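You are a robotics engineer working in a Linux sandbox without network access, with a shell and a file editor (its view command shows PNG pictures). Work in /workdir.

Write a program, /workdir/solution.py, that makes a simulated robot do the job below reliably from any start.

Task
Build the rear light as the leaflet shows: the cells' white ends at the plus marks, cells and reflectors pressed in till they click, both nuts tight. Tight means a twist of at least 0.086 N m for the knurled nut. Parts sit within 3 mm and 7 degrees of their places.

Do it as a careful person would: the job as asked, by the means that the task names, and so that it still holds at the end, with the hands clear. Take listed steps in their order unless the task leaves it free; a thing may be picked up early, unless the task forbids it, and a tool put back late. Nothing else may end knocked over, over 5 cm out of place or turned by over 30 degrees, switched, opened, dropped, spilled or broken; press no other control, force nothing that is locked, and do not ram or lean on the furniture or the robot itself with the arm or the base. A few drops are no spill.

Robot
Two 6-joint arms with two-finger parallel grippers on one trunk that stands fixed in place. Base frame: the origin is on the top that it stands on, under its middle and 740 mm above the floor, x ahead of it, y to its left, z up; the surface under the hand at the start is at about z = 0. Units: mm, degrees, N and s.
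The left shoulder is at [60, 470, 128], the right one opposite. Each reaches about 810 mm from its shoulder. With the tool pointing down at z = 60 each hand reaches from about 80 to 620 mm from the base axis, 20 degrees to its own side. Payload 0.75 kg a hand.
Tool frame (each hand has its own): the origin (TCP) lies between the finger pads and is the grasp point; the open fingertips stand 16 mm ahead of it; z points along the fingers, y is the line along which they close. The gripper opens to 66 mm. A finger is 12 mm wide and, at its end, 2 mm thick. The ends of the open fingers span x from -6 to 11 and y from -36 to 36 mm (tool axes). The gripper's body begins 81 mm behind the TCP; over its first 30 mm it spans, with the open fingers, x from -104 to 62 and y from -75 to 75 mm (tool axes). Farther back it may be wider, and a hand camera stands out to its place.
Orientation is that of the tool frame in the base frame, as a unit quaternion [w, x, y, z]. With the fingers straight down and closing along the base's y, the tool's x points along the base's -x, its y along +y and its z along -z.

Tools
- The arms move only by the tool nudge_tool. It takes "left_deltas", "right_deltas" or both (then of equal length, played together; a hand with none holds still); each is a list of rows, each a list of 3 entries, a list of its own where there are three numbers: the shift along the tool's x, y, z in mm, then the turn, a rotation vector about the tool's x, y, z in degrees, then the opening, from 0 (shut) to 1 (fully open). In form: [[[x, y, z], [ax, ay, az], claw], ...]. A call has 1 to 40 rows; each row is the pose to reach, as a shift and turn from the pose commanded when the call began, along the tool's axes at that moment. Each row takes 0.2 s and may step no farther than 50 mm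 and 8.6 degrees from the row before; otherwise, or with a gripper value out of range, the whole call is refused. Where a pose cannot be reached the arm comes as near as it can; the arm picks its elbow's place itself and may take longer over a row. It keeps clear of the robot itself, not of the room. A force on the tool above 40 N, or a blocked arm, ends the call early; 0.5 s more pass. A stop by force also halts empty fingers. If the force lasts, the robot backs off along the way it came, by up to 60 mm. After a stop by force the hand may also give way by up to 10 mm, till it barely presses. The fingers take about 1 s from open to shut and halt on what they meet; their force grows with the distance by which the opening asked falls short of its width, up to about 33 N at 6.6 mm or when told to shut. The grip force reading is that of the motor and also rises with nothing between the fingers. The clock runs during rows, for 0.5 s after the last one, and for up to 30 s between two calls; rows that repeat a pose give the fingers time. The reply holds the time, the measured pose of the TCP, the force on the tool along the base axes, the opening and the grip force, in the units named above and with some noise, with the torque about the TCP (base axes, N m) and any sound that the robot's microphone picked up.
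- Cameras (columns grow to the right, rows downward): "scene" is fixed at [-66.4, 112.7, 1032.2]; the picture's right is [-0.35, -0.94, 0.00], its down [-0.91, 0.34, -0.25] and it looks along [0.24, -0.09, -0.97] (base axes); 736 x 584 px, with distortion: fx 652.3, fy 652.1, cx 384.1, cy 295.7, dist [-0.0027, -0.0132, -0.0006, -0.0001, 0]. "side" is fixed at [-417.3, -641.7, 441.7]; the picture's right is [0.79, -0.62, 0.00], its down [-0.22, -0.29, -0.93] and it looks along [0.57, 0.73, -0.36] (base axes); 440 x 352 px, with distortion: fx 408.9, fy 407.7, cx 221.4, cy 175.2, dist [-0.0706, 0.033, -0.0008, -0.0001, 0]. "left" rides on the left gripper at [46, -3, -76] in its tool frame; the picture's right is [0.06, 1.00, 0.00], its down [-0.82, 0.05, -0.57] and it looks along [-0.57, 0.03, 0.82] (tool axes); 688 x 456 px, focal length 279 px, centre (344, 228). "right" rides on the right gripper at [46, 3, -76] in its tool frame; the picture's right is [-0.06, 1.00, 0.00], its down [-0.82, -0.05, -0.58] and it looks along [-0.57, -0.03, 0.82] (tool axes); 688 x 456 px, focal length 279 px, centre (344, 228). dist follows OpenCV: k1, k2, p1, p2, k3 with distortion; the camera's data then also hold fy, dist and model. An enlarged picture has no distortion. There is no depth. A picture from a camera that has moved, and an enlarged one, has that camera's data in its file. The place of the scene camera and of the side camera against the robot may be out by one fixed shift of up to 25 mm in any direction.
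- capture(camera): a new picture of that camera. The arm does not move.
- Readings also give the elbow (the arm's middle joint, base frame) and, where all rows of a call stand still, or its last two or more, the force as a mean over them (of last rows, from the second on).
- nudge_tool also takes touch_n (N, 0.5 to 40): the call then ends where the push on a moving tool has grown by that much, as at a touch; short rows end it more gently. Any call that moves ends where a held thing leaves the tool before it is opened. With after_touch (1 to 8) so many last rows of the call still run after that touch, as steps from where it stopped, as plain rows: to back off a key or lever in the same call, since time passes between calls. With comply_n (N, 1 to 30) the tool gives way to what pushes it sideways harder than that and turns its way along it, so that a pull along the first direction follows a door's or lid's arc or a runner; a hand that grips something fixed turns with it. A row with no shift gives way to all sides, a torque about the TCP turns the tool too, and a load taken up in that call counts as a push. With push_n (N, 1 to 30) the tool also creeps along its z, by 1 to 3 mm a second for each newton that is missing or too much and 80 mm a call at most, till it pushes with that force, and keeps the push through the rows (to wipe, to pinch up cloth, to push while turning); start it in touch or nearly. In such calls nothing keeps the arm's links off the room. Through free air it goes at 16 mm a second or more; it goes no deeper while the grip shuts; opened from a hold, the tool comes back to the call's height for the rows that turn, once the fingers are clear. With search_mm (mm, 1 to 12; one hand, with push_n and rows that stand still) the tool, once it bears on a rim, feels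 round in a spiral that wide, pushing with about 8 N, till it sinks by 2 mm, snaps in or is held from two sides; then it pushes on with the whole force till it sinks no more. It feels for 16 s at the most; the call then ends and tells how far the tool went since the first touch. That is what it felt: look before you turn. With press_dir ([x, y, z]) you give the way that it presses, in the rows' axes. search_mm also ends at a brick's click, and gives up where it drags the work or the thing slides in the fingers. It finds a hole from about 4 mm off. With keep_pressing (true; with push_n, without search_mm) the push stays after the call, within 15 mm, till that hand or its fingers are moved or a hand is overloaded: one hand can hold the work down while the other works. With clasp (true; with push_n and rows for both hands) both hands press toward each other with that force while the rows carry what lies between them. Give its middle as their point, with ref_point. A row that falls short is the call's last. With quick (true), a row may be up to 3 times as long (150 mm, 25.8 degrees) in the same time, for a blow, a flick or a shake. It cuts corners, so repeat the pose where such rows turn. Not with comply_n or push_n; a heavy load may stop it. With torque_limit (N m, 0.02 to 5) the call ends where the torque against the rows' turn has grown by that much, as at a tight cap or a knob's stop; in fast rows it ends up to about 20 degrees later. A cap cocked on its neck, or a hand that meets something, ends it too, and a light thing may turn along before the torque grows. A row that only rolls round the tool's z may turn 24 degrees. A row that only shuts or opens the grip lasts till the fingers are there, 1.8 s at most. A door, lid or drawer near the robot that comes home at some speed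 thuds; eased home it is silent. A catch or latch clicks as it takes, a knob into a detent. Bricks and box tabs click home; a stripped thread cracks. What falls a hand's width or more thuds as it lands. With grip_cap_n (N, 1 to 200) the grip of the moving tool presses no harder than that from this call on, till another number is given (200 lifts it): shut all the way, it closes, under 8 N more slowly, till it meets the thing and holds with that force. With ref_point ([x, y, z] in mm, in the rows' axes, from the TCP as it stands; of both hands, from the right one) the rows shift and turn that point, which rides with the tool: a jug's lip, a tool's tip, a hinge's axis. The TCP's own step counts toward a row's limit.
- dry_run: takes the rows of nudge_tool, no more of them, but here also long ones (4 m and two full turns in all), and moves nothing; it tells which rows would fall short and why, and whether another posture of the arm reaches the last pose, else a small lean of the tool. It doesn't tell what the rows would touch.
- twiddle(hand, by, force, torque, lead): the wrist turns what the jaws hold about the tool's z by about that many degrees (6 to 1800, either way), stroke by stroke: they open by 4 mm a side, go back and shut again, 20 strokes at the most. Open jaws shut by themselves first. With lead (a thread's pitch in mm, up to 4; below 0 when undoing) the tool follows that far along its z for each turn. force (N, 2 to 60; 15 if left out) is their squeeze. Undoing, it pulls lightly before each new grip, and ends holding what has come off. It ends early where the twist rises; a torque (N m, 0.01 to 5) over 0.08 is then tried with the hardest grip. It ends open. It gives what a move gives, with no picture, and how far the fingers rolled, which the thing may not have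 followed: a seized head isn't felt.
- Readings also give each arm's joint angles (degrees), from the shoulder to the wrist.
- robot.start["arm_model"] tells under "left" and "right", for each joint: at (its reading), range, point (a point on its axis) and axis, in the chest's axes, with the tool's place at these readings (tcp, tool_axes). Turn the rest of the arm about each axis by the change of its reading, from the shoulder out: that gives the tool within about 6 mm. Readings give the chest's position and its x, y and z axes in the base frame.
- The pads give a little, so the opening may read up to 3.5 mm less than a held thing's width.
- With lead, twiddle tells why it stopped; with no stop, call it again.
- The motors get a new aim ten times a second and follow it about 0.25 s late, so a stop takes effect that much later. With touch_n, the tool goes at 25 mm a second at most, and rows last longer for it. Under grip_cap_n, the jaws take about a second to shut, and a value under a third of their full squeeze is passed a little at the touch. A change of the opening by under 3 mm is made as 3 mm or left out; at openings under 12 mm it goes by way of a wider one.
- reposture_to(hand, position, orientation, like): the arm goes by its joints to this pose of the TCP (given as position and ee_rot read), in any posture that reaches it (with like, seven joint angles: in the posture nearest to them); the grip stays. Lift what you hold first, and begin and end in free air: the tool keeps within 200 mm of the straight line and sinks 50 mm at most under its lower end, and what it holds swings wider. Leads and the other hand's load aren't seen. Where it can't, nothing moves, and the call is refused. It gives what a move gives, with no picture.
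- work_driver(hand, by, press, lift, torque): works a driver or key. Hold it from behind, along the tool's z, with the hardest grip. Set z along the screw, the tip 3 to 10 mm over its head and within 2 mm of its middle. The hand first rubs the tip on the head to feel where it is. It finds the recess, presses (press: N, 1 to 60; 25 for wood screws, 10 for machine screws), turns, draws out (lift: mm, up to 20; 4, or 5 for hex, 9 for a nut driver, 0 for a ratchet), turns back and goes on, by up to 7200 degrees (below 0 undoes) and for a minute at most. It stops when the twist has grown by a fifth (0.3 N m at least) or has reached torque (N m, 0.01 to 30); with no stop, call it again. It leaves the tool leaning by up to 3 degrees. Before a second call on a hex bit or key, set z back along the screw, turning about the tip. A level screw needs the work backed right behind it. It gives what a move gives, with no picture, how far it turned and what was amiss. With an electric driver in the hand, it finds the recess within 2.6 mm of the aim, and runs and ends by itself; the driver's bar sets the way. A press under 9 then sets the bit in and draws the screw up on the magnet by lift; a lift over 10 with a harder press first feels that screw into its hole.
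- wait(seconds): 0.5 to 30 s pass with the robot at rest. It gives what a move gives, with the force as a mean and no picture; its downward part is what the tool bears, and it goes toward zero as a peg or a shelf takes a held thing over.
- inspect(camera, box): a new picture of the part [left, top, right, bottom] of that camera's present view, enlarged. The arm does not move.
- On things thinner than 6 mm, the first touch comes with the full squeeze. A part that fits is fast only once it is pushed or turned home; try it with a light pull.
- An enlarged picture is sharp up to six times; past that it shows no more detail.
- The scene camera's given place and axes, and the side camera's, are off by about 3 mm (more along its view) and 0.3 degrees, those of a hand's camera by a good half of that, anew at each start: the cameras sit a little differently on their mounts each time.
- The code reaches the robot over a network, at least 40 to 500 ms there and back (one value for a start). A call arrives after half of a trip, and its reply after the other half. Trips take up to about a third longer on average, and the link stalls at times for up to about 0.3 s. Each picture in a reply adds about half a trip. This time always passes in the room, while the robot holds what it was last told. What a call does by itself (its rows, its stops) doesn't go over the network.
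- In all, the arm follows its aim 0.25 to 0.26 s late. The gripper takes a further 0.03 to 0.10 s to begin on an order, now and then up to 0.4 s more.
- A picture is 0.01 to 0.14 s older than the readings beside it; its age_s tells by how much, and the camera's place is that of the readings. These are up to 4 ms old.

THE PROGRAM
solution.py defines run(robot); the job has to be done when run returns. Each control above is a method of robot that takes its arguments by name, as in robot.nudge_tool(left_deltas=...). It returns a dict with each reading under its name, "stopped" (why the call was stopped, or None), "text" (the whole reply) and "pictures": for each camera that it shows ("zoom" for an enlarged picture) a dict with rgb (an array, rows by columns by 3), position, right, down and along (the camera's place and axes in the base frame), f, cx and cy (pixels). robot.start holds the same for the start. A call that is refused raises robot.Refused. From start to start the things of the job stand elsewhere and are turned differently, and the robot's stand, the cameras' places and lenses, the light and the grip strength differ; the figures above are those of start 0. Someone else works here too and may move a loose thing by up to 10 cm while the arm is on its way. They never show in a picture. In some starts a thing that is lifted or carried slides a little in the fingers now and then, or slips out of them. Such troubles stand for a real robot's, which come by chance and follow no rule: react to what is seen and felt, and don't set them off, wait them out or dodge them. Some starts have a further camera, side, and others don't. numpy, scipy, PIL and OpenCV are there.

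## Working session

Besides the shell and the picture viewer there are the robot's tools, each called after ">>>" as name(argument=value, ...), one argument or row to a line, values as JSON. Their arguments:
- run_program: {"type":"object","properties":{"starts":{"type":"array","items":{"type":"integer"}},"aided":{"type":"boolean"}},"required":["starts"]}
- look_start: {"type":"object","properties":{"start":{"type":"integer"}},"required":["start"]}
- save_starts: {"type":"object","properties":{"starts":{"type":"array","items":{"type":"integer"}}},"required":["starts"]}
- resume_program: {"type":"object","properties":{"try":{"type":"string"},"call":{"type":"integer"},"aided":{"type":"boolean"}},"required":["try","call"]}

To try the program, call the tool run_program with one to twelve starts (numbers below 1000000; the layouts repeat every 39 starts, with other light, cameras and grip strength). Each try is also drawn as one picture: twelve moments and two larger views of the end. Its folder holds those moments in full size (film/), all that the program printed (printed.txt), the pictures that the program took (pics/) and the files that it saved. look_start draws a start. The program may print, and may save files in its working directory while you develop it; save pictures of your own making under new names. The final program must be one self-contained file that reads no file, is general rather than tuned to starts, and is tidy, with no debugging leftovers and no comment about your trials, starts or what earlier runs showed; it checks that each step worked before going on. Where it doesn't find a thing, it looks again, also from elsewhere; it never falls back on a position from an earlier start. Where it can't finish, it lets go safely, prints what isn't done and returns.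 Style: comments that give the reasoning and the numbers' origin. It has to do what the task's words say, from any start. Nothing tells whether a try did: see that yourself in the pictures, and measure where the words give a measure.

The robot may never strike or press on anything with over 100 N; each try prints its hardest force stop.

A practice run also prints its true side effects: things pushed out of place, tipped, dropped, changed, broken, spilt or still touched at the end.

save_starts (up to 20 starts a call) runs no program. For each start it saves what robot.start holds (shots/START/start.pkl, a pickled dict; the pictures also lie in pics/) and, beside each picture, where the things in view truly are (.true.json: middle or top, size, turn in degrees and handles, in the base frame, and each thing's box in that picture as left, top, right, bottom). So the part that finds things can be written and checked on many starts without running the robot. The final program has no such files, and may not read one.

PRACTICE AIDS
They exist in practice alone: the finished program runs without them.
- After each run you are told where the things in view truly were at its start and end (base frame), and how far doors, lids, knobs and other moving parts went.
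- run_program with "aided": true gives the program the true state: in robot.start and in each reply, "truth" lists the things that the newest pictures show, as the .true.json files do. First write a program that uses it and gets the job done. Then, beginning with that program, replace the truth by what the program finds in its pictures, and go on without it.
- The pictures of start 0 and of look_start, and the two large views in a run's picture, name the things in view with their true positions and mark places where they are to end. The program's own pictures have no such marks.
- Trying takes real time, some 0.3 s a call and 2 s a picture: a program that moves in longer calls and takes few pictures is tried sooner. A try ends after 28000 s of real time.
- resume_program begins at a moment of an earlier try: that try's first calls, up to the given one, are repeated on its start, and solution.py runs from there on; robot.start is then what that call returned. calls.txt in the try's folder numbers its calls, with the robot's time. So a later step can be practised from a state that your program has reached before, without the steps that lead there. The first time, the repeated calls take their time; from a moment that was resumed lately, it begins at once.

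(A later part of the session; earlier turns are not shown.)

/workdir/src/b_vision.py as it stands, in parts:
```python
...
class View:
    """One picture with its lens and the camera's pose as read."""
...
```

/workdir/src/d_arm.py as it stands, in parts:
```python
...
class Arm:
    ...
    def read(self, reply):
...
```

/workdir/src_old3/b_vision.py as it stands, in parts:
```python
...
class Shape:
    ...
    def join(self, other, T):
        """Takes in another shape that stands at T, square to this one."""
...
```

```bash
cd /workdir && cat src/g_job.py; cat dev/x_right.py
```

```text
# ----------------------------------------------------------------------------------------
# The workplace. The world's frame is the scene camera's, set down so that the holder stands at z = 0.
# ----------------------------------------------------------------------------------------
PARTS = (COVER, BOARD, REFLECTOR, CELL, NUT, CUP)        # the large ones first: they hide look-alikes
FOUND = 0.6                                              # the least quality of a true match


def hand_pose(x, y, z, yaw=0.0):
    return pose((x, y, z), turn(EZ * yaw) @ DOWN)


def at_height(T, z):
    return raised(T, z - T[2, 3])


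def settled(kind, T):
    """A measured pose without the tilt and height that a thing on the table cannot have."""
    if kind is CELL:
        across = unit(np.cross(EZ, T[:3, 0]))
        T = pose(T[:3, 3], np.c_[T[:3, 0], across, np.cross(T[:3, 0], across)])
    if T[2, 3] > kind.rest + (1.5 if kind is CELL else 4):
        return T
    return pose((*T[:2, 3], kind.rest), yaw=heading(T[:3, 0]))


class Workplace:
    """Knows what stands where, and moves the hands among it."""

    def __init__(self, robot):
        self.robot = robot
        self.arms = [Arm(robot, "left"), Arm(robot, "right")]
        self.busy = None                     # the arm that is over the table
        self.holder = self.scene_camera = None
        self.fixed, self.fitted, self.loose = [Thing(ROBOT, pose())], [], []
        self.surveyed, self.missed = False, []

    @property
    def things(self):
        return self.fixed + self.fitted + self.loose

    def apart_from(self, part):
        return [thing for thing in self.things if thing is not part]

    def on_holder(self, part):
        return (np.abs(carry(inverse(self.holder.pose), part.pose[:3, 3])[:2]) < PLATE).all()

    # ---- Moving about -------------------------------------------------------------------

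    def in_lane(self, T):
        """T, moved along x to where the hand can turn clear of mast, arm's foot and leaflet."""
        T = T.copy()
        T[0, 3] = max(T[0, 3], 170 + 0.6 * np.clip(abs(T[1, 3]) - 300, 0, 150))
        for thing in self.fixed:
            while thing.kind is LEAFLET and thing.distance(T[None, :3, 3] + 81 * EZ)[0] < 135:
                T[0, 3] -= 5
        return T

    def allowed(self, arm, T, opening):
        """Near itself the robot has the last word; it judges by how far the fingers are open at the time.
        It is asked with 6 mm to spare toward mast or foot, and with 3 once the hand has seen the part from near."""
        if not near_robot(T):
            return True
        if abs(arm.claw * FULL_OPENING - opening) > 1:
            self.rise(arm)
            arm.set_fingers(opening)
        toward = unit(min((-T[:2, 3], shoulder(arm.side)[:2] - T[:2, 3]), key=norm))
        nearer = displaced(T, np.r_[toward * (3 if arm.is_over(T) else 6), 0, 0, 0, 0])
        return arm.allows(self.in_lane(at_height(T, 200)), raised(T, 60), nearer)

    def travel(self, arm, T, opening=None):
        """Up as far as the things under the way need, across, and down to T."""
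        if not arm.in_step:
            arm.get_in_step()
        way = [arm.tool, T]
        if norm(gap(*way)[:2]) > 40 or norm(gap(*way)[3:]) > 20:
            way[1:1] = [self.in_lane(P) for P in way]
        line = np.vstack([np.linspace(a[:3, 3], b[:3, 3], 40) for a, b in zip(way, way[1:])]) * [1, 1, 0]
        # The body of a leaning hand hangs low, and far out to the side.
        width, under = 60 + 2 * max(angle_between(P[:3, 2], -EZ) for P in way), TIP_Z
        if arm.load:
            points = carry(arm.held, arm.load.kind.shape.points[:, :3])
            width = max(width, arm.load.kind.size + 20)
            under = max(under, *(-(points @ P[2, :3]).min() for P in way))
        top = max([thing.top for thing in self.things
                   if thing.kind not in (ROBOT, LEAFLET) and thing.distance(line).min() < width], default=0)
        cruise = max(top, 22) + under + 20   # 22 mm is the tallest part, wherever it may have got to
        if way[0][2, 3] < cruise - 5:
            arm.go(arm.within_reach(at_height(way[0], cruise)), step=15)
        level = [arm.within_reach(at_height(P, max(cruise, min(way[0][2, 3], T[2, 3])))) for P in way[1:]]
        arm.go(*level, opening=opening)
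        if abs(level[-1][2, 3] - T[2, 3]) > 1:
            arm.go(T, step=15)

    def rise(self, arm):
        """Up to where nothing is in the fingers' way."""
        if not arm.in_step:
            arm.get_in_step()
        arm.go(arm.within_reach(at_height(arm.tool, max(arm.tool[2, 3], 130))))

    def park(self, arm):
        """To the arm's own side, out of the other's way and of the scene camera's view."""
        self.rise(arm)
        arm.go(arm.within_reach(self.in_lane(arm.tool)), hand_pose(300, 420 * arm.side, 250),
               hand_pose(306, 642 * arm.side, 250), opening=FULL_OPENING)

    def use(self, arm):
        """Only one arm at a time is over the table."""
        if self.busy not in (None, arm):
            self.park(self.busy)
        self.busy = arm
        if arm and len(arm.calibration.sightings) < 3:
            self.calibrate(arm)

    def upright_over(self, point):
        """The better arm to stand straight over a point, and its tool's pose there with the wrist unturned."""
        poses = {arm: hand_pose(*point, heading(point - shoulder(arm.side))) for arm in self.arms}
        arm = min(self.arms, key=lambda arm: arm.effort(poses[arm]) + arm.effort(raised(poses[arm], 30))
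                  + 4 * (arm is not self.busy))
        self.use(arm)
        return arm, poses[arm]

    # ---- Looking ------------------------------------------------------------------------

    def survey(self):
        """Finds the holder, the leaflet, the tray and the loose parts in the scene camera."""
        self.use(None)
        view = scene_view(self.robot)
        if self.holder is None:
            found = find(HOLDER, view, view.pose, area=np.array([[60, -200], [440, 200]]), height=15, tries=2)
            if not found or found[0].quality < FOUND:
                raise Trouble("the holder is not to be seen")
            T = found[0].pose
            self.holder = Thing(HOLDER, pose((*T[:2, 3], 0), yaw=heading(T[:3, 0])))
            self.scene_camera = raised(view.pose, -T[2, 3])
        # What lies askew on the holder is known from a hand's camera; this one would not make it out.
        self.fixed[1:], self.loose = [self.holder], list(filter(self.on_holder, self.loose))
        for kind in (LEAFLET, *PARTS, TRAY, *(kind.back for kind in PARTS if kind.back)):
            wanted = kind.count - sum(thing.kind.upright is kind.upright for thing in self.things)
            if wanted:
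                self.note(find(kind, view, self.scene_camera, self.things), wanted)
        # Heights show poorly from so far above, but what lies over the tray lies on it.
        for tray, part in itertools.product(self.fixed, self.loose):
            if tray.kind is TRAY and tray.distance(at_height(part.pose, 3)[None, :3, 3])[0] < 0:
                part.pose = at_height(part.pose, max(part.pose[2, 3], tray.pose[2, 3] + TRAY_Z + part.kind.rest))
        self.surveyed = True

    def note(self, found, wanted=1):
        """Takes the best matches for things, and tells whether there were any."""
        # What a hand has twice failed to see from near is only a look-alike.
        found = [thing for thing in found if thing.quality > FOUND and
                 sum(norm(gap(thing.pose, T)[:2]) < 8 for T in self.missed) < 2]
        for thing in sorted(found, key=lambda thing: -thing.quality)[:wanted]:
            thing.pose = settled(thing.kind, thing.pose)
            (self.loose if thing.kind.upright in PARTS else self.fixed).append(thing)
        return bool(found)

    def doubt(self, part):
        """A part was not where it was taken to be: it has to be looked for again."""
        self.missed.append(part.pose)
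        self.loose.remove(part)
        self.surveyed = False

    def sweep_table(self, kind):
        """Looks for a part with the hands' cameras, first round the mast, which hides it from the scene camera."""
        for (x, yaw), y in itertools.product(((190, 180), (240, 0), (400, 0)), (40, 220, 400, -40, -220, -400)):
            arm = self.arms[y < 0]
            self.use(arm)
            self.travel(arm, arm.within_reach(self.in_lane(hand_pose(x, y, 170, yaw))), FULL_OPENING)
            view, camera = arm.look(), arm.camera
            middle = camera[:2, 3] + 140 * unit(camera[:2, 2])       # of what shows over and between the fingers
            area = np.array([middle - 155, middle + 155])
            if self.note([thing for lying in kind.ways for thing in find(lying, view, camera, self.things, area)]):
                return True
        return False

    def sweep_holder(self, kind):
        """Looks for a part that has fallen onto the plate, into the housing or onto the cover."""
        middle = self.holder.pose[:2, 3]
        area, levels = np.array([middle - 115, middle + 115]), (PLATE_Z, FLOOR_Z + 3, WALL_Z + 3, WALL_Z + COVER_TOP)
        for yaw in (-90, 90):
            arm, T = self.upright_over(np.r_[middle, 150])
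            self.travel(arm, arm.within_reach(T @ pose(yaw=yaw)), FULL_OPENING)
            self.sight_holder(arm)
            view = arm.look()
            found = [thing for lying, level in itertools.product(kind.ways, levels)
                     for thing in find(lying, view, arm.camera, self.fitted, area, level, 3)]
            if self.note(filter(self.on_holder, found)):
                return True
        return False

    def sweep(self, kind):
        if not self.sweep_table(kind) and not self.sweep_holder(kind):
            self.missed, self.surveyed = [], False       # then it is one of the supposed look-alikes after all
            raise Trouble(f"no {kind.name} is to be seen")

    def in_the_way(self, arm, part):
        """What may hide a part from the hand's camera."""
        load = [(arm.load.kind.shape, inverse(arm.mount) @ arm.held)] if arm.load else []
        return occluders(self.apart_from(part), arm.camera) + load

    def sight_holder(self, arm):
        return arm.sight(arm.look(), HOLDER.shape, self.holder.pose, others=self.in_the_way(arm, self.holder))

    def calibrate(self, arm):
        """Looks at the holder with the wrist turned four ways: that tells the joints' errors apart."""
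        x, y = self.holder.pose[:2, 3]
        for z, yaw, side in ((170, 0, 20), (115, 70, 0), (110, -90, 30), (120, -180, 0), (105, 0, -25)):
            self.travel(arm, arm.within_reach(hand_pose(x, y + side * arm.side, z, yaw * arm.side)), FULL_OPENING)
            if not arm.calibration.sightings:
                arm.find_mount()
            self.sight_holder(arm)
        if len(arm.calibration.sightings) < 3:
            raise Trouble(f"the {arm.name} hand's camera does not make out the holder")

    def measure(self, arm, part):
        """A wide look at a loose part under the hand, to aim a close one."""
        kind = part.kind
        for close in (False, True):
            seen = inverse(arm.camera) @ part.pose
            view = arm.look(carry(seen, kind.shape.points[:, :3]) if close else None)
            play = resting_freedom(kind, seen, 3, 3, *((2, 3) if self.on_holder(part) else (0.7, 0.5)))
            if close and kind.upright is CUP:        # from afar it looks the same either way up
                kind = part.kind = max(CUP.ways, key=lambda lying: search(lying.near, seen, view, play).share)
            fit = arm.sight(view, kind.near if close else kind.shape, part.pose, play, self.in_the_way(arm, part))
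            if fit.share > 0.65 and fit.count > 25:
                part.pose = settled(kind, arm.camera @ fit.pose)
            elif close:
                self.doubt(part)
                raise Trouble(f"the {kind.name} is not where it was seen")

    def check_hand(self, arm):
        """Measures where the part sits in the fingers; it may have slid or swung between them."""
        kind = arm.load.kind
        seen = inverse(arm.mount) @ arm.held
        view = arm.look(carry(seen, kind.shape.points[:, :3]))
        pads = inverse(arm.mount) @ pose(PADS)
        for doubt in (1, 3):
            fit = search(kind.near, seen, view, doubt * freedom(pads, (1.5, 0.4, 1.5), (1, 4, 1), seen[:3, 3]))
            if fit.share > 0.5 and fit.count > 20:
                arm.held = arm.mount @ fit.pose
                return
        raise Trouble(f"the {kind.name} is not to be made out between the fingers")

    def check_place(self, arm, part):
        """Measures a part on the holder, from over it. False if it is not there."""
        kind = part.kind
        seen = inverse(arm.camera) @ part.pose
        view = arm.look(carry(seen, kind.shape.points[:, :3]))
        free = freedom(seen, (1, 1, 1.2), (1.5 * (kind is not CELL), 1.5, 2 * (kind.period > 0)), seen[:3, 3])
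        for doubt in (1, 4):
            fit = search(kind.near, seen, view, doubt * free, self.in_the_way(arm, part))
            if fit.share > 0.5 and fit.count > 25:
                part.pose = arm.camera @ fit.pose
                return True
        return False
DBG["verbose"] = 1
def build(self):
    for kind in (BOARD, REFLECTOR, CUP):
        seat = Seat(kind, self.holder, (0, 0, 70))
        keep = GRIPS[kind]
        if kind is BOARD: GRIPS[kind] = Grip(EX, 46, 1.5, 20, (0,), (0, 2.5), crosswise=34)
        def upset():
            if not self.surveyed: self.survey()
            part = min((p for p in self.loose if p.kind is kind), key=lambda p: -p.pose[0, 3])
            self.turn_over(self.take(part, None))
        print("UPSET", kind.name, self.persist(upset)); GRIPS[kind] = keep
        self.survey()
        v = scene_view(self.robot); cv2.imwrite(f"upset_{kind.name.split()[-1]}.png", v.rgb[:, :, ::-1])
        pickle.dump(dict(view={k: x for k, x in v.__dict__.items() if k != "smooth"}, camera=self.scene_camera, fixed=[(t.kind.name, t.pose) for t in self.things]), open(f"upset_{kind.name.split()[-1]}.pkl", "wb"))
        if kind is REFLECTOR:
            other = [p for p in self.loose if p.kind is kind]
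            if other: self.loose.remove(other[0]); self.fitted.append(other[0])
        if not any(p.kind in kind.ways for p in self.loose): print("NOT FOUND", kind.name); self.fitted.append(Thing(kind, pose((900, 0, 0)))); continue
        def go():
            self.fetch([seat])
            self.set_aside(self.busy, None)
            self.fitted.append(self.loose.pop())
        print("RIGHTED", kind.name, self.persist(go))
    self.use(None); r = self.robot.capture(camera="scene")
Job.build = build
Job.report = lambda self: None
```

```bash
cd /workdir && cat src/d_arm.py
```

```text
# ----------------------------------------------------------------------------------------
# The arms. The joints run from the shoulder to the wrist's roll; side is 1 (left) or -1.
# ----------------------------------------------------------------------------------------
UPPER_ARM, FOREARM, HAND = np.array([60.0, 0, 300]), 300.0, 199.6       # from start["arm_model"]
JOINT_LOW = np.array([-170, -100, 28, -170, 8, -168])       # a little inside the joints' ranges,
JOINT_HIGH = np.array([170, 68, 170, 170, 122, 168])        # and clear of a straight elbow or wrist
STIFFNESS = np.array([0.75, 4.6, 4.0, 0.18, 0.65, 0.18])    # N m a degree: torque reading against deflection
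FULL_OPENING = 66.0
DOWN = np.diag([-1.0, 1, -1])


class Trouble(Exception):
    """A step did not go as it should."""


def shoulder(side):
    return np.array([60.0, 470 * side, 128])


def chain(q, side):
    """The tool's pose, and its twist per degree of each joint."""
    R, at = np.eye(3), shoulder(side)
    axes, points = [], []
    links = (0 * EZ, UPPER_ARM, FOREARM * EZ, 0 * EZ, 0 * EZ, HAND * EZ)
    for angle, axis, link in zip(q, (-side * EZ, EY, EY, -side * EZ, EY, -side * EZ), links):
        axes.append(R @ axis)
        points.append(at)
        R = R @ turn(axis * angle)
        at = at + R @ link
    return pose(at, R), np.c_[np.cross(axes, at - np.array(points)) * DEG, axes].T


def joints_for(T, side):
    """The joints for a tool pose, elbow up. Out of reach, the elbow comes out straight."""
    wrist = T[:3, 3] - HAND * T[:3, 2] - shoulder(side)
    upper, kink = norm(UPPER_ARM), heading(UPPER_ARM[::-2])
    bend = math.acos(np.clip((wrist @ wrist - upper ** 2 - FOREARM ** 2) / (2 * upper * FOREARM), -1, 1))
    lean = heading((wrist[2], norm(wrist[:2])))
    lean -= heading((upper + FOREARM * math.cos(bend), FOREARM * math.sin(bend)))
    W = (turn(EZ * heading(wrist)) @ turn(EY * (lean + bend / DEG))).T @ T[:3, :3]
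    return np.array([-side * heading(wrist), lean - kink, kink + bend / DEG, -side * heading(W[:2, 2]),
                     angle_between(W[:, 2], EZ), -side * heading((-W[2, 0], W[2, 1]))])


def camera_mount(side):
    """The hand camera in the tool's frame, as the robot's data have it."""
    axes = [[.0599 * side, .9982, 0], [-.8168, .049 * side, -.5748], [-.5737, .0344 * side, .8183]]
    return pose((46.5, -2.75 * side, -76.1), Rotation.from_matrix(np.transpose(axes)).as_matrix())


class Calibration:
    """Where the fingers truly are for given joint readings, learnt from sightings of the holder.

    The unknowns are each joint's zero, the shift and tilt of the arm's foot, and the shift and
    tilt of the fingers on the wrist.
    """
    SPREAD = np.array([1.5, 1, 1, 3, 2.5, 2.5, 12, 12, 3, 0.25, 0.25, 0.4, 0.3, 0.7, 0.15, 0.15])
    FLOOR = np.diag([0.2, 0.2, 0.2, 0.05, 0.05, 0.05]) ** 2        # what this model leaves unexplained

    def __init__(self, side):
        self.side = side
        self.values = np.zeros(len(self.SPREAD))
        self.covariance = np.diag(self.SPREAD ** 2)
        self.sightings = []

    def predict(self, q):
        """The tool's true pose, and its twist per unit of each unknown."""
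        v = self.values
        middle = pose((250, 0, 0))           # the foot tilts about the middle of the work
        foot = displaced(middle, np.r_[v[6:11], 0]) @ inverse(middle)
        T, J = chain(q + v[:6], self.side)
        T = foot @ T @ pose(v[11:14], turn(np.r_[v[14:], 0]))
        moves = [freedom(frame, (1, 1, 1), (1, 1, 0), T[:3, 3]) for frame in (middle, T)]
        return T, np.c_[J, moves[0], moves[1]]

    def joints(self, T, rounds=3):
        q = joints_for(T, self.side) - self.values[:6]
        for _ in range(rounds):
            model = chain(q + self.values[:6], self.side)[0]
            q = joints_for(model @ inverse(self.predict(q)[0]) @ T, self.side) - self.values[:6]
        return np.r_[q[:5], wrap(q[5])]

    def learn(self, q, T, covariance):
        self.sightings.append((q, T, np.linalg.inv(covariance + self.FLOOR)))
        for _ in range(2):
            H, b = np.diag(self.SPREAD ** -2.0), -self.values / self.SPREAD ** 2
            for joints, seen, weight in self.sightings:
                expected, J = self.predict(joints)
                miss = gap(seen, expected)
                weight = weight / max(1.0, miss @ weight @ miss / 40) if seen is not T else weight
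                H, b = H + J.T @ weight @ J, b + J.T @ weight @ miss
            self.covariance = np.linalg.inv(H)
            self.values = self.values + self.covariance @ b


class Arm:
    """Moves one arm's fingers to true poses, in spite of its soft, sticking joints."""

    def __init__(self, robot, name):
        self.robot, self.name = robot, name
        self.side = 1 if name == "left" else -1
        self.calibration = Calibration(self.side)
        self.mount, self.lens, self.offsets = camera_mount(self.side), None, []
        self.load = self.held = None         # what the fingers hold, and its pose in the tool's frame
        self.clicked = False
        self.read(robot.start)
        self.command, self.in_step = self.q.copy(), False
        self.claw = min(self.opening / FULL_OPENING, 1.0)
        self.learnt_lag = np.zeros((2, 6))

    def read(self, reply):
        # The angles come rounded to 0.1 degrees, about 1 mm at the tool; its position is finer.
        q = np.delete(reply[self.name + "_joint angles"], 2)
        T, J = chain(q, self.side)
        miss = np.array(reply[self.name + "_position"]) - T[:3, 3]
        self.q = q + np.linalg.solve(J[:3].T @ J[:3] + 3 * np.eye(6), J[:3].T @ miss)
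        self.opening = float(reply[self.name + "_opening"])
        self.force = np.array(reply.get(self.name + "_mean force", reply[self.name + "_ft_force"]))
        for sound in re.findall(r"\b(snap|click|pop)\b", reply["text"]):
            self.clicked = sound != "pop"    # a pop is a push fit that comes apart again
        self.reply = reply

    @property
    def tool(self):
        return self.calibration.predict(self.q)[0]

    @property
    def camera(self):
        return self.tool @ self.mount

    @property
    def swing(self):
        """The lean of the hand, about the line that the fingers close along, at which the load is level."""
        return heading((-self.held[2, 2], self.held[0, 2]))

    def effort(self, T):
        """0 for a comfortable pose, more near a straight elbow or the wrist's stop, infinite out of reach."""
        q = self.calibration.joints(T, rounds=1)
        if (q < JOINT_LOW).any() or (q > JOINT_HIGH).any():
            return math.inf
        return max(0, 52 - q[2]) * 0.25 + max(0, abs(q[5]) - 135) * 0.05

    def is_over(self, T):
        """Whether the tool stands roughly over T, and is turned roughly like it."""
        off = gap(T, self.tool)
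        return norm(off[:2]) < 60 and norm(off[3:]) < 50

    def within_reach(self, T):
        """T, drawn toward the shoulder as far as the elbow needs."""
        toward = np.r_[unit(shoulder(self.side)[:2] - T[:2, 3]), 0, 0, 0, 0]
        for _ in range(30):
            if self.calibration.joints(T, rounds=1)[2] > JOINT_LOW[2]:
                break
            T = displaced(T, toward * 6)
        return T

    def lag(self, q):
        """How far the joints stop from their command when they come rising (row 0) or falling."""
        reach = norm((chain(q, self.side)[0] @ [0, 0, -HAND, 1])[:2] - shoulder(self.side)[:2])
        return np.array([[-0.15, 0.3, 0.05, -0.2, -0.2, -0.25], [0.15, reach / 260, 0.95, 0.2, 0.2, 0.25]])

    def way_through(self, joints, step, turn_step):
        """Poses on straight lines from the first of these joint angles through the others.
        The tool turns as the joints do."""
        poses = []
        for last, q in zip(joints, joints[1:]):
            a, b = chain(last, self.side)[0], chain(q, self.side)[0]
            turning = np.abs([[-1, 0, 0, 0, 0, 1], [0, 0, 0, 1, 0, 0], [0, 1, 1, 0, 1, 0]] @ (q - last)).sum()
            count = max(1, math.ceil(norm(b[:3, 3] - a[:3, 3]) / step), math.ceil(turning / turn_step))
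            for t in np.arange(1, count + 1) / count:
                R = chain(last + t * (q - last), self.side)[0][:3, :3]
                poses.append(pose(a[:3, 3] + t * (b[:3, 3] - a[:3, 3]), R))
        return poses

    def rows(self, start, poses):
        rows, last = [], 0 * EZ
        for T in poses:
            move = inverse(start) @ T
            vector = turn_vector(move[:3, :3])       # past half a turn it has to count on, not flip
            last = min(vector, vector - 360 * unit(vector), key=lambda v: norm(v - last))
            rows.append([move[:3, 3].tolist(), last.tolist(), self.claw])
        return {self.name + "_deltas": rows}

    def allows(self, *poses):
        """Whether the robot, which keeps clear of itself, would come down to the last of these poses."""
        way = self.way_through([self.command, *map(self.calibration.joints, poses)], 150, 30)[-40:]
        reply = self.robot.dry_run(**self.rows(chain(self.command, self.side)[0], way))
        short = reply.get(self.name + " hand would fall short", "").split("(")[0]
        return str(len(way)) not in re.findall(r"\d+", short)

    def send(self, commands, opening=None, step=25.0, turn_step=7.5, hold=0, **options):
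        """Plays the way through these joint commands. The hand gives way to side loads of 30 N, well under
        the robot's stop, and in this mode it also follows the rows most closely."""
        self.claw = self.claw if opening is None else float(np.clip(opening / FULL_OPENING, 0, 1))
        start = chain(self.command, self.side)[0]
        poses = self.way_through([self.command, *commands], step, turn_step)
        poses += poses[-1:] * hold
        self.command = commands[-1]
        while poses:
            part, poses = poses[:40], poses[40:]
            self.read(self.robot.nudge_tool(**self.rows(start, part), comply_n=30, **options))
            if self.reply["stopped"]:
                self.lose_step()
                raise Trouble(self.reply["stopped"])
            start = part[-1]
        if "short" in self.reply["text"]:
            self.lose_step()
        self.in_step &= norm(self.force) < 25        # beyond that it may have given way

    def set_fingers(self, opening, **options):
        self.send([self.command], opening, **options)

    def grips(self, width):
        """Whether the shut fingers have something of this width between them. The pads give by up to 3.5 mm."""
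        return -4 < self.opening - width < 2

    @property
    def roll(self):
        """The wrist's angle, clockwise from the middle of its range."""
        return -self.side * self.q[5]

    def roll_to(self, angle, pace=23.0, **options):
        """Turns the wrist alone, by pace degrees a row."""
        self.send([np.r_[self.command[:5], -self.side * angle]], turn_step=pace, **options)

    def lose_step(self):
        """The robot has set its command itself; take it to lie amid the joints' play."""
        self.command, self.in_step = self.q - self.lag(self.q).mean(0), False

    def get_in_step(self):
        """Rows count from the last command, so that has to be known. For free air only."""
        T = self.within_reach(chain(self.command, self.side)[0])       # rows alone may not unbend a straight elbow
        self.command = self.command + wrap(joints_for(T, self.side) - self.command)
        self.read(self.robot.reposture_to(
            hand=self.name, position=T[:3, 3].tolist(), like=np.insert(self.command, 2, 0).tolist(),
            orientation=np.roll(Rotation.from_matrix(T[:3, :3]).as_quat(), 1).tolist()))
        self.in_step = True

    def go(self, *poses, **options):
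        """Through these true poses, each joint's command set ahead by what that joint will lag.

        A joint that turns back has its play taken up first. The shoulder's 2 degrees of it would
        let the hand dip by 20 mm.
        """
        commands, last, command = [], self.q, self.command
        for T in self.way_through([self.q, *map(self.calibration.joints, poses)], 70, 20):
            q = last + wrap(joints_for(T, self.side) - last)
            falling, moving = (q < last).astype(int), np.abs(q - last) > 0.035
            lag = (self.lag(q) + self.learnt_lag)[falling, range(6)]
            ready = np.where(moving, last - lag, command)
            commands += [ready] * int(np.abs(ready - command).max() > 0.7)
            command, last = np.where(moving, q - lag, command), np.where(moving, q, last)
            commands.append(command)
        self.send(commands, **options)
        self.learnt_lag[falling, range(6)] += np.clip(self.q - q, -0.5, 0.5) * moving
        self.learnt_lag = np.clip(self.learnt_lag, -0.7, 0.7)

    def sunk(self, command, depth):
        """The command moved straight down, with everything else about it left as it is."""
        T = chain(command, self.side)[0]
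        J = chain(self.q + self.calibration.values[:6], self.side)[1]
        way = chain(self.q, self.side)[1] @ np.linalg.solve(J, [0, 0, -depth, 0, 0, 0])
        return command + wrap(joints_for(displaced(T, np.r_[way[:3], 0, 0, 0]), self.side) - command)

    def braced(self):
        """The command with the shoulder's play taken up. A slack shoulder yields to the first touch,
        and the elbow then shoves the hand sideways."""
        command = self.command.copy()
        command[1] = max(command[1], self.q[1] - self.lag(self.q)[0, 1] - 0.3)
        return command

    def wound(self, force):
        """How far the joints' commands must lead for the fingertips to exert this force.

        A command that merely lies deeper would also shove sideways and tip the hand.
        """
        T, J = chain(self.q + self.calibration.values[:6], self.side)
        return J.T @ np.r_[np.divide(force, DEG), np.cross(TIP_Z * T[:3, 2], force)] / 1000 / STIFFNESS

    def lower(self, T, most):
        """Sinks to T. Where it is held up, it pushes ever harder, till something clicks or the push
        has grown to most. Gives the height that is left."""
        command, start = self.braced(), self.tool[2, 3]
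        push, moving, self.clicked = 0, True, False
        for _ in range(30):
            height = self.tool[2, 3]
            if height - T[2, 3] < 0.6 or self.clicked or norm(self.force) > 34:      # the robot stops at 40 N
                break
            # Up to 7 N, it may be nothing but a sticking joint that holds the hand up.
            if not moving and push >= most + 9 * (self.force[2] < 7):
                break
            depth = np.clip(height - T[2, 3], 1, 6) * moving
            push += 3 * (not moving)
            self.send([self.sunk(command, start - height + depth) + self.wound(-push * EZ)], step=4, hold=1)
            moving = height - self.tool[2, 3] > max(0.5 * depth, 0.8)
        return self.tool[2, 3] - T[2, 3]

    def relax(self, depth=0.0):
        """Takes all strain off the joints, so that the hand neither jumps when the fingers let go
        nor sags, by more than depth, when it is shaken."""
        self.send([self.sunk(self.q - self.lag(self.q).mean(0), depth)], step=5)

    def lift(self, height):
        self.go(raised(self.tool, height), step=6)

    def miss(self, T, points):
        """How far some points of the tool are from where T has them: sideways, upward, and the angle."""
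        now = self.tool
        off = np.atleast_2d(carry(now, points) - carry(T, points))
        return np.linalg.norm(off[:, :2], axis=1).max(), off[:, 2].mean(), norm(gap(now, T)[3:])

    def come_down(self, T, points, tolerance, tries=6):
        """Lowers the tool through free air to T, till the points are within tolerance of their plumb lines.

        The joints stick when they turn back, so each correction goes with a step down. The last step
        corrects nothing: it shows that the tool will go on straight.
        """
        if not self.in_step:
            self.get_in_step()
        for attempt in range(tries):
            allowed = tolerance * (1 + 0.2 * attempt)
            self.go(raised(T, 16), raised(T, 12), step=8)
            for height in (9, 6, 3):
                aside, _, angle = self.miss(T, points)
                if aside < 0.7 * allowed and angle < 0.8:
                    break
                self.go(raised(T, height))
            self.send([self.sunk(self.braced(), self.miss(T, points)[1])], step=5)
            aside, above, angle = self.miss(T, points)
            if aside < allowed and angle < 1.3 and abs(above) < 2.2:
                return True
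        return False

    def look(self, points=None):
        """A picture from the hand's camera, enlarged to show these points (camera's frame) if any."""
        if points is None:
            picture = self.robot.capture(camera=self.name)["pictures"][self.name]
        else:
            pixels, size = self.lens.project(points), self.lens.size
            share = np.clip(((np.ptp(pixels, axis=0) + 50) / size).max(), 0.36, 1)
            corner = np.clip((pixels.min(0) + pixels.max(0) - share * size) / 2, 0, size * (1 - share))
            box = [int(v) for v in (*corner, *(corner + share * size))]
            picture = self.robot.inspect(camera=self.name, box=box)["pictures"]["zoom"]
        view = View(picture, [carry(inverse(self.mount), o) for o in finger_outlines(self.opening)])
        # The camera's place tells how the arm has crept since the last reading, but the two differ
        # by a fixed amount of up to 1 mm as well.
        self.offsets.append(gap(view.pose, chain(self.q, self.side)[0] @ camera_mount(self.side)))
        T = displaced(view.pose, -np.median(self.offsets, axis=0)) @ inverse(camera_mount(self.side))
        self.q = self.q + wrap(joints_for(T, self.side) - self.q)
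        return view

    def find_mount(self):
        """The camera sits a little off its place; the edges of the open fingers tell how."""
        self.lens = View(self.robot.capture(camera=self.name)["pictures"][self.name])
        seen = inverse(camera_mount(self.side))
        free = freedom(np.eye(4), (1.5, 1.5, 2), (0.15, 0.15, 0.15), seen[:3, 3])
        fit = search(fingers_shape(self.opening), seen, self.lens, free)
        if fit.share > 0.6:
            self.mount = inverse(fit.pose)
        return fit.share > 0.6

    def sight(self, view, shape, T, play=None, others=()):
        """Fits a shape that is expected at T and learns from it where the arm is. play holds the twists
        (camera's frame) by which the thing itself may be off. Gives the fit."""
        tool, J = self.calibration.predict(self.q)
        camera = tool @ self.mount
        seen = inverse(camera) @ T
        effect = -freedom(inverse(camera) @ pose(tool[:3, 3]), (1, 1, 1), (1, 1, 1), seen[:3, 3])
        doubt = np.linalg.cholesky(J @ self.calibration.covariance @ J.T + 4 * Calibration.FLOOR)
        play = np.zeros((6, 1)) if play is None else play
        fit = search(shape, seen, view, np.c_[effect @ doubt, play], others)
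        if fit.share > 0.45 and fit.count > 30:
            back = np.linalg.inv(effect)
            self.calibration.learn(self.q.copy(), displaced(tool, back @ gap(fit.pose, seen)),
                                   back @ (fit.covariance + play @ play.T) @ back.T)
        return fit


def raised(T, height):
    return displaced(T, [0, 0, height, 0, 0, 0])
```

```bash
cd /workdir && for s in 104 106 107; do echo == $s; grep -v "^ *\(go\|sight\|fit\)" runs/055_start$s/printed.txt | cut -c1-150 | grep -n "UPSET\|RIGHTED\|trouble\|NOT FOUND\|survey\|Error" | head -40; done; ls runs/055_start104 | head -20
```

```text
== 104
1:== survey  | call 6 t 17.1 real 9
58:UPSET diode board True
59:== survey  | call 100 t 189.6 real 161
61:NOT FOUND diode board
108:trouble: the fingers did not shut on the reflector
110:== survey  | call 193 t 354.6 real 298
151:trouble: the fingers did not shut on the reflector
153:== survey  | call 273 t 495.4 real 411
167:    print("UPSET", kind.name, self.persist(upset)); GRIPS[kind] = keep
174:ValueError: min() iterable argument is empty
== 106
1:== survey  | call 6 t 15.7 real 9
61:UPSET diode board True
62:== survey  | call 111 t 189.4 real 171
64:NOT FOUND diode board
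110:trouble: the fingers did not shut on the reflector
112:== survey  | call 209 t 340.2 real 300
125:trouble: there is no room to turn a part over
139:    print("UPSET", kind.name, self.persist(upset)); GRIPS[kind] = keep
146:ValueError: min() iterable argument is empty
== 107
1:== survey  | call 6 t 15.2 real 9
18:trouble: the fingers did not shut on the diode board
20:== survey  | call 49 t 89.6 real 81
72:UPSET diode board True
73:== survey  | call 145 t 240.3 real 217
75:NOT FOUND diode board
121:trouble: the fingers did not shut on the reflector
123:== survey  | call 241 t 389.5 real 347
137:    print("UPSET", kind.name, self.persist(upset)); GRIPS[kind] = keep
144:ValueError: min() iterable argument is empty
calls.txt
film
film.png
fit001.jpg
fit001.pkl
fit002.jpg
fit002.pkl
fit003.jpg
fit003.pkl
fit004.jpg
fit004.pkl
fit005.jpg
fit005.pkl
fit006.jpg
fit006.pkl
fit007.jpg
fit007.pkl
fit008.jpg
fit008.pkl
fit009.jpg
```

```bash
cd /workdir && sed -n 60,175p runs/055_start104/printed.txt | cut -c1-190
```

```text
    [('holder', [315.0, 16.0, 0.0], 1.0), ('leaflet', [470.0, 75.0, 0.0], 0.81), ('tray', [374.0, 236.0, 0.0], 0.84), ('cover', [383.0, -323.0, 0.0], 0.79), ('reflecto', [218.0, -346.0, 0.0]
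NOT FOUND diode board
== take reflector[ 218. -346.] | call 117 t 203.3 real 196
== calibrate right | call 120 t 219.7 real 197
   [10] find_mount other share 1.00 n 116 strain 1.3 moved [ 0.42  0.11  2.17 -0.05  0.02 -0.08]
   [11] sight_holder holder share 0.92 n 412 strain 1.0 moved [-5.09 -5.05 -2.82 -0.23  1.3  -1.94]
   [12] sight_holder holder share 0.93 n 312 strain 1.3 moved [ 0.21 -0.69 -0.26  0.34  0.05  0.  ]
   [13] sight_holder holder share 0.94 n 393 strain 0.6 moved [-0.03  0.02  0.03  0.09 -0.1   0.  ]
   [14] sight_holder holder share 0.96 n 374 strain 1.4 moved [-0.18 -0.64 -0.31  0.12 -0.03 -0.1 ]
   [15] sight_holder holder share 0.94 n 352 strain 0.7 moved [ 0.05  0.25  0.33 -0.02  0.02  0.01]
   [16] measure reflector share 0.76 n 76 strain 0.9 moved [-0.71  2.49  1.74 -0.    0.01  0.05]
   [17] measure reflector share 0.99 n 87 strain 0.4 moved [ 0.32  0.01  0.63  0.1   0.07 -0.18]
== pick_up reflector[ 220. -348.] | call 137 t 260.4 real 227
   come_down True calls 2 miss [0.21 0.24 0.23]
      lower d 6.0 push 0: tips [ -94.33 -364.23    8.22] tilt [0.04 0.06] yaw -24.7 F [0.4 1.1 4.5] open 49.0
      lower d 4.0 push 0: tips [ -94.08 -364.25    4.21] tilt [0.04 0.08] yaw -24.7 F [-0.2  2.3  4.7] open 49.0
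   swing 0 open 41.9
   [18] check_hand reflector share 1.00 n 58 strain 0.4 moved [ 0.04 -0.32 -0.25  1.11 -0.05  0.14]
   held right [ 2.47  0.07 20.54] lean 0 open 41.9
== turn_over right | call 146 t 272.9 real 235
== put_down right | call 146 t 272.9 real 237
      lower d 6.0 push 0: part [ -86.19 -256.84   12.54] tilt [0.38 0.65] yaw -150.2 F [1.1 1.  2.7] open 41.9
      lower d 6.0 push 0: part [ -85.74 -256.3     5.9 ] tilt [0.31 0.58] yaw -150.2 F [1.4 1.2 4.8] open 41.9
      lower d 6.0 push 0: part [ -85.33 -255.99    0.15] tilt [0.21 0.47] yaw -150.5 F [-0.1 -0.4 10.3] open 41.9
      lower d 2.1 push 0: part [ -85.2  -255.66   -0.05] tilt [0.12 0.34] yaw -150.6 F [-1.6 -3.  13.4] open 41.9
      lower d 0.0 push 3: part [ -85.12 -255.67   -0.14] tilt [0.12 0.34] yaw -150.6 F [ 1.1  2.8 13.8] open 41.9
      lower d 0.0 push 6: part [ -85.07 -255.61   -0.14] tilt [0.02 0.21] yaw -150.5 F [-1.7 -2.5 12.2] open 41.9
   down [ 230.46 -239.91   -0.14] tilt 0
== pick_up reflector[ 230. -240.] | call 158 t 294.3 real 254
   come_down True calls 2 miss [0.95 0.33 0.52]
      lower d 6.0 push 0: tips [ -85.57 -254.2     9.24] tilt [-17.14  29.05] yaw 119.5 F [1.2 2.4 2.9] open 59.8
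      lower d 6.0 push 0: tips [ -85.72 -254.38    3.18] tilt [-17.18  29.  ] yaw 119.6 F [0.7 2.4 4.2] open 59.8
      lower d 1.0 push 0: tips [ -85.87 -254.4     1.83] tilt [-17.18  29.07] yaw 119.7 F [0.4 0.5 4.6] open 59.8
   swing 36 open 42.9
== put_down right | call 168 t 310.8 real 265
      lower d 6.0 push 0: part [ -88.3  -251.19   28.36] tilt [ 28.72 -48.9 ] yaw -149.6 F [ 2.  -1.4  4.2] open 42.9
      lower d 6.0 push 0: part [ -87.89 -251.     21.7 ] tilt [ 28.63 -48.95] yaw -149.7 F [2.1 0.1 5.6] open 42.9
      lower d 6.0 push 0: part [ -87.57 -251.04   15.67] tilt [ 28.61 -48.97] yaw -149.8 F [ 2.4 -1.4  4.5] open 42.9
      lower d 3.1 push 0: part [ -87.47 -250.45   14.66] tilt [ 28.41 -49.14] yaw -150.1 F [-0.2 -4.6 16. ] open 42.8
      lower d 0.0 push 3: part [ -87.54 -250.29   14.61] tilt [ 28.24 -49.21] yaw -150.3 F [ 4.1  2.1 11.1] open 42.9
      lower d 0.0 push 6: part [ -87.68 -250.33   14.5 ] tilt [ 28.46 -48.95] yaw -149.9 F [ 1.3  4.4 18.8] open 42.9
   down [ 227.84 -234.64   14.5 ] tilt 81
== pick_up reflector[ 228. -235.] | call 180 t 332.0 real 285
   come_down True calls 2 miss [ 0.54 -0.94  0.25]
      lower d 6.0 push 0: tips [ -85.31 -253.67   28.34] tilt [-16.94  29.17] yaw 119.8 F [0.1 1.5 4. ] open 59.8
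      lower d 6.0 push 0: tips [ -85.7  -253.78   22.19] tilt [-16.9   29.14] yaw 119.7 F [0.4 2.  3.6] open 59.8
      lower d 6.0 push 0: tips [ -85.57 -253.51   16.69] tilt [-16.99  29.09] yaw 119.7 F [0.7 1.6 3.7] open 59.8
      lower d 3.8 push 0: tips [ -85.24 -253.38   12.88] tilt [-16.91  29.13] yaw 119.7 F [-0.3  0.6  4.2] open 59.8
trouble: the fingers did not shut on the reflector
== recover  | call 190 t 350.1 real 295
== survey  | call 193 t 354.6 real 298
    [('holder', [315.0, 16.0, 0.0], 1.0), ('leaflet', [470.0, 75.0, 0.0], 0.81), ('tray', [375.0, 236.0, 0.0], 0.83), ('diode bo', [900.0, 0.0, 0.0], 1.0), ('cover', [383.0, -323.0, 0.0], 0.
== take reflector[  42. -189.] | call 203 t 367.1 real 320
   [19] measure reflector share 0.78 n 78 strain 0.7 moved [ 0.28 -1.52 -0.15  0.05  0.08 -0.12]
   [20] measure reflector share 0.97 n 85 strain 1.1 moved [ 0.13 -0.25  1.17 -0.09  0.06  0.01]
== pick_up reflector[  42. -189.] | call 206 t 386.0 real 331
   come_down True calls 2 miss [0.74 0.16 0.25]
      lower d 6.0 push 0: tips [-275.58 -202.78    7.88] tilt [0.07 0.25] yaw 118.4 F [0.7 0.9 4.9] open 54.0
      lower d 3.7 push 0: tips [-275.77 -202.89    3.88] tilt [0.09 0.21] yaw 118.3 F [-0.4  1.1  4.7] open 54.0
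   swing 0 open 42.9
   [21] check_hand reflector share 1.00 n 62 strain 0.7 moved [-0.1  -0.04 -0.63  0.67 -0.63  0.08]
   held right [ 2.9  -0.08 19.39] lean 0 open 42.9
== turn_over right | call 215 t 398.5 real 340
== put_down right | call 215 t 398.5 real 341
      lower d 6.0 push 0: part [-114.18  -77.12   11.78] tilt [-0.51  0.13] yaw 29.5 F [0.3 2.2 4.7] open 42.9
      lower d 6.0 push 0: part [-114.39  -77.11    5.68] tilt [-0.51  0.12] yaw 29.5 F [0.9 1.5 3.7] open 42.9
      lower d 6.0 push 0: part [-114.12  -76.73    0.1 ] tilt [-0.51  0.13] yaw 29.5 F [-0.4  2.2  6.8] open 42.9
      lower d 1.9 push 0: part [-114.01  -76.47   -0.11] tilt [-0.55  0.03] yaw 29.3 F [ 0.8  2.7 11.9] open 42.9
      lower d 0.0 push 3: part [-114.1   -76.49   -0.11] tilt [-0.55  0.  ] yaw 29.4 F [ 2.6  5.3 11.5] open 42.9
      lower d 0.0 push 6: part [-114.09  -76.45   -0.13] tilt [-0.56 -0.04] yaw 29.4 F [ 1.7  6.3 14.9] open 42.9
   down [201.04 -60.81  -0.13] tilt 1
== pick_up reflector[201. -61.] | call 227 t 418.5 real 358
   come_down True calls 8 miss [0.72 1.46 0.33]
      lower d 6.0 push 0: tips [-115.37  -73.83    9.38] tilt [-16.61  28.99] yaw 119.9 F [-0.1  1.7  3.6] open 59.8
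      lower d 6.0 push 0: tips [-115.29  -74.46    3.02] tilt [-16.61  29.09] yaw 119.8 F [0.2 2.1 4.3] open 59.8
      lower d 1.0 push 0: tips [-115.4   -74.27    1.43] tilt [-16.63  29.03] yaw 119.9 F [-0.7  2.6  5.4] open 59.8
   swing 36 open 42.9
== put_down right | call 243 t 442.5 real 373
      lower d 6.0 push 0: part [-117.87  -72.27   27.85] tilt [ 27.99 -49.24] yaw 29.5 F [ 1.  -0.2  3.4] open 42.8
      lower d 6.0 push 0: part [-117.97  -72.09   21.07] tilt [ 28.09 -49.19] yaw 29.7 F [1.8 0.3 3.5] open 42.8
      lower d 6.0 push 0: part [-118.    -72.25   14.48] tilt [ 28.   -49.24] yaw 29.5 F [ 2.2 -0.4  4.5] open 42.8
      lower d 2.1 push 0: part [-117.99  -71.7    14.46] tilt [ 27.98 -49.29] yaw 29.5 F [ 0.7 -2.1  9.7] open 42.8
      lower d 0.0 push 3: part [-118.11  -71.54   14.52] tilt [ 28.04 -49.23] yaw 29.6 F [-0.3  0.1  8.8] open 42.8
      lower d 0.0 push 6: part [-118.12  -71.73   14.45] tilt [ 28.02 -49.14] yaw 29.6 F [-1.5  2.9 12.1] open 42.8
   down [197.   -56.1   14.45] tilt 81
== pick_up reflector[197. -56.] | call 255 t 465.1 real 395
   come_down True calls 7 miss [0.21 0.29 0.24]
      lower d 6.0 push 0: tips [-115.98  -75.14   28.22] tilt [-16.79  29.04] yaw 119.9 F [-0.2 -1.3  4. ] open 59.8
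      lower d 6.0 push 0: tips [-115.98  -74.6    21.42] tilt [-16.83  28.97] yaw 119.9 F [0.2 2.4 4.7] open 59.8
      lower d 6.0 push 0: tips [-115.79  -74.31   15.2 ] tilt [-16.86  28.99] yaw 119.8 F [0.3 1.5 3.5] open 59.8
      lower d 2.4 push 0: tips [-115.7   -74.91   12.51] tilt [-16.88  28.93] yaw 119.9 F [0.3 1.  3.7] open 59.8
trouble: the fingers did not shut on the reflector
== recover  | call 270 t 490.9 real 409
== survey  | call 273 t 495.4 real 411
    [('holder', [315.0, 16.0, 0.0], 1.0), ('leaflet', [470.0, 75.0, 0.0], 0.81), ('tray', [375.0, 236.0, 0.0], 0.84), ('diode bo', [900.0, 0.0, 0.0], 1.0), ('cover', [383.0, -323.0, 0.0], 0.
END calls 283 real 430
Traceback (most recent call last):
  File "solution.py", line 2106, in run
    try: _run(Proxy(robot))
         ~~~~^^^^^^^^^^^^^^
  File "solution.py", line 1984, in run
    job.build()
    ~~~~~~~~~^^
  File "solution.py", line 2119, in build
    print("UPSET", kind.name, self.persist(upset)); GRIPS[kind] = keep
                              ~~~~~~~~~~~~^^^^^^^
  File "solution.py", line 1947, in persist
    action(*arguments)
    ~~~~~~^^^^^^^^^^^^
  File "solution.py", line 2117, in upset
    part = min((p for p in self.loose if p.kind is kind), key=lambda p: -p.pose[0, 3])
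ValueError: min() iterable argument is empty
```

```bash
cd /workdir && cat > dev/crop.py <<'E'
import sys,pickle,numpy as np,cv2
src=''.join(open(f'src/{n}.py').read() for n in ('a_base','b_vision','c_shapes','d_arm','e_scene','f_plan','g_job','h_job'))
exec(src)
def load(path):
    d=pickle.load(open(path,'rb'))
    v=View.__new__(View); v.__dict__.update(d['view'])
    return v,d
E
cat dev/ov3.py | head -40; sed -n 1,80p src/b_vision.py
```

```text
__name__ = "x"
exec(open('dev/ov1.py').read())
import time, sys
KINDS = {k.name: k for k in (HOLDER, TRAY, LEAFLET, ROBOT, *PARTS)}
for s in (100, 101, 102, 103):
    d = pickle.load(open(f"runs/051_start{s}/dropscene.pkl", "rb")); v = V(d["view"])
    known = [Thing(KINDS[k], T) for k, T in d["fixed"]]
    for kind in PARTS:
        known += [t for t in find(kind, v, d["camera"], known) if t.quality > 0.6][:kind.count]
    print(s, [(t.kind.name[:5], t.pose[:2, 3].round().tolist()) for t in known[4:]])
    for kind in (REFLECTOR.back, BOARD.back, CUP.back):
        t0 = time.time(); f = find(kind, v, d["camera"], known)
        print("  ", kind.name, [(t.pose[:3, 3].round().tolist(), round(float(t.quality), 2)) for t in f], round(time.time() - t0, 1))
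# ----------------------------------------------------------------------------------------
# Vision: a thing's pose is found by laying its known edges onto the edges in a picture.
# ----------------------------------------------------------------------------------------
# A tone is a mix of log R, G, B that is higher on a thing than beside it. Steps in it do not
# depend on exposure or colour cast. ANY takes a step of either sign; RUBY is a red that may glint pink.
ANY, LIGHT, DARK, RED, RUBY, GREEN, TEAL, YELLOW, BLUE, PALE = range(10)
TONES = np.array([[0, 0, 0], [.33, .34, .33], [-.33, -.34, -.33], [1, -.7, -.3], [1, -.8, .2], [-.6, 1, -.4],
                  [-1, .6, .4], [.4, .6, -1], [-.5, -1.5, 2], [.2, 0, .8]], np.float32)
OUTLINE, MARK, FLANK = range(3)


class View:
    """One picture with its lens and the camera's pose as read."""

    def __init__(self, picture, hidden=()):
        self.rgb = np.asarray(picture["rgb"])
        self.f, self.centre = float(picture["f"]), np.array([picture["cx"], picture["cy"]])
        self.dist = np.array(picture.get("dist", [0] * 5), float)
        self.fy = float(picture.get("fy", self.f))
        u, _, vt = np.linalg.svd(np.array([picture[k] for k in ("right", "down", "along")], float).T)
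        self.pose = pose(picture["position"], u @ vt)
        self.size = np.array(self.rgb.shape[1::-1])
        self.smooth = cv2.GaussianBlur(self.rgb.astype(np.float32), (0, 0), 0.7)
        self.clear = np.ones(self.rgb.shape[:2], np.uint8)
        for outline in hidden:
            cv2.fillPoly(self.clear, [np.round(self.project(outline)).astype(np.int32)], 0)

    def project(self, points):
        """Pixels of points given in the camera's frame."""
        n = points[..., :2] / np.maximum(points[..., 2:], 1.0)
        if self.dist.any():
            r2 = np.minimum((n * n).sum(-1, keepdims=True), 1.5)
            n = n * (1 + self.dist[0] * r2 + self.dist[1] * r2 * r2)
        return n * [self.f, self.fy] + self.centre

    def shows(self, pixels, margin=3):
        inside = ((pixels >= margin) & (pixels < self.size - 1 - margin)).all(-1)
        at = np.clip(np.round(pixels), 0, self.size - 1).astype(int)
        return inside & (self.clear[at[..., 1], at[..., 0]] > 0)

    def colours(self, pixels):
        flat = pixels.reshape(len(pixels), -1, 2).astype(np.float32)
        found = cv2.remap(self.smooth, flat, None, cv2.INTER_LINEAR, borderMode=cv2.BORDER_REPLICATE)
        return found.reshape(pixels.shape[:-1] + (3,))


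class Shape:
    """Points along a thing's edges, and boxes that stand for its bulk.

    An OUTLINE point lies on a rounded edge between two faces and counts while just one of them
    faces the camera. A MARK is a border on one face. A FLANK lies on a cylinder's axis and
    stands for one of its two sides. Each has the direction that leads off the thing.
    """

    def __init__(self, rough=0.2):
        self.points = np.zeros((0, 15))     # place, tangent, two normals, radius, kind, tone
        self.boxes = []
        self.rough = rough                  # how far the true edges may stray from these

    def add(self, places, tangent, first, second, radius, kind, tone):
        rows = np.zeros((len(places), 15))
        rows[:, :3], rows[:, 3:6], rows[:, 6:9], rows[:, 9:12] = places, tangent, first, second
        rows[:, 12:] = radius, kind, tone
        self.points = np.vstack([self.points, rows])

    def line(self, a, b, first, second, kind, tone, radius=0.0, count=None):
        a, b = np.array(a, float), np.array(b, float)
        count = count or int(np.clip(round(norm(b - a) / 1.5), 2, 36))
        along = (np.arange(count)[:, None] + 0.8) / (count + 0.6)
        self.add(a + along * (b - a), unit(b - a), first, second, radius, kind, tone)

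    def ring(self, centre, size, face, kind, tone, radius=0.0, count=40, hole=False):
        a = unit(np.cross(face, EY))
        t = (np.arange(count)[:, None] + 0.5) * 2 * math.pi / count
        out = np.cos(t) * a + np.sin(t) * np.cross(face, a)
        self.add(np.array(centre) + out * (size - radius) - face * radius, np.cross(face, out), face,
                 -out if hole else out, radius, kind, tone)

    def flanks(self, a, b, size, tone, count=None):
        for side in (EX, -EX):
```

```bash
cd /workdir && grep -n "down \[" runs/055_start10{4,6,7}/printed.txt | head -30; cat dev/ov1.py | head -20
```

```text
runs/055_start104/printed.txt:29:   down [200.99 209.32   0.48] tilt 1
runs/055_start104/printed.txt:44:   down [198.6  208.99  15.32] tilt 82
runs/055_start104/printed.txt:57:   down [198.2  208.79  11.96] tilt 163
runs/055_start104/printed.txt:87:   down [ 230.46 -239.91   -0.14] tilt 0
runs/055_start104/printed.txt:101:   down [ 227.84 -234.64   14.5 ] tilt 81
runs/055_start104/printed.txt:130:   down [201.04 -60.81  -0.13] tilt 1
runs/055_start104/printed.txt:144:   down [197.   -56.1   14.45] tilt 81
runs/055_start106/printed.txt:29:   down [380.68 179.02   3.42] tilt 0
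runs/055_start106/printed.txt:43:   down [381.84 183.27  17.62] tilt 81
runs/055_start106/printed.txt:60:   down [378.84 182.06  12.68] tilt 162
runs/055_start106/printed.txt:90:   down [ 289.67 -239.84   -0.02] tilt 0
runs/055_start106/printed.txt:103:   down [ 286.   -235.81   14.95] tilt 81
runs/055_start107/printed.txt:41:   down [201.28 149.57   0.43] tilt 0
runs/055_start107/printed.txt:56:   down [198.69 148.68  15.68] tilt 81
runs/055_start107/printed.txt:71:   down [198.71 150.06  11.61] tilt 161
runs/055_start107/printed.txt:101:   down [ 198.74 -238.63   -0.84] tilt 1
runs/055_start107/printed.txt:114:   down [ 196.06 -234.57   16.52] tilt 82
exec(open('solution.py').read())
import pickle, glob
np.set_printoptions(linewidth=200, suppress=True, precision=2)
def V(d):
    v = View.__new__(View); v.__dict__.update(d)
    if not hasattr(v, "smooth"): v.smooth = cv2.GaussianBlur(v.rgb.astype(np.float32), (0, 0), 0.7)
    return v
def cupback(r, z, tone):
    shape = Shape()
    shape.ring((0, 0, 10.5), 12.1, EZ, MARK, ANY, count=64)
    shape.ring((0, 0, z), r, EZ, MARK, tone, count=56, hole=True)
    shape.ring((0, 0, 0), 12.1, -EZ, OUTLINE, ANY, count=16)
    shape.round_solid((0, 0), 11.6, 0, 9.3)
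    return shape
if __name__ == "__main__":
    for lean, h in ((32, 6.7), (36, 6.7), (38, 6.7), (-42, 9), (-44, 9), (-46, 9), (-46, 12), (-48, 12), (-50, 12), (-50, 14.5)):
        T = pose((0, 0, h), DOWN @ turn(EY * lean)) @ pose(-PADS)
        print(lean, h, "body", carry(T, BODY)[:, 2].min().round(1), "tips", carry(T, finger_points(50))[:, 2].min().round(1))
    D = [pickle.load(open(f, "rb")) for f in sorted(glob.glob("runs/053_start102/drop*.pkl"))]
    def share(shape, d):
```

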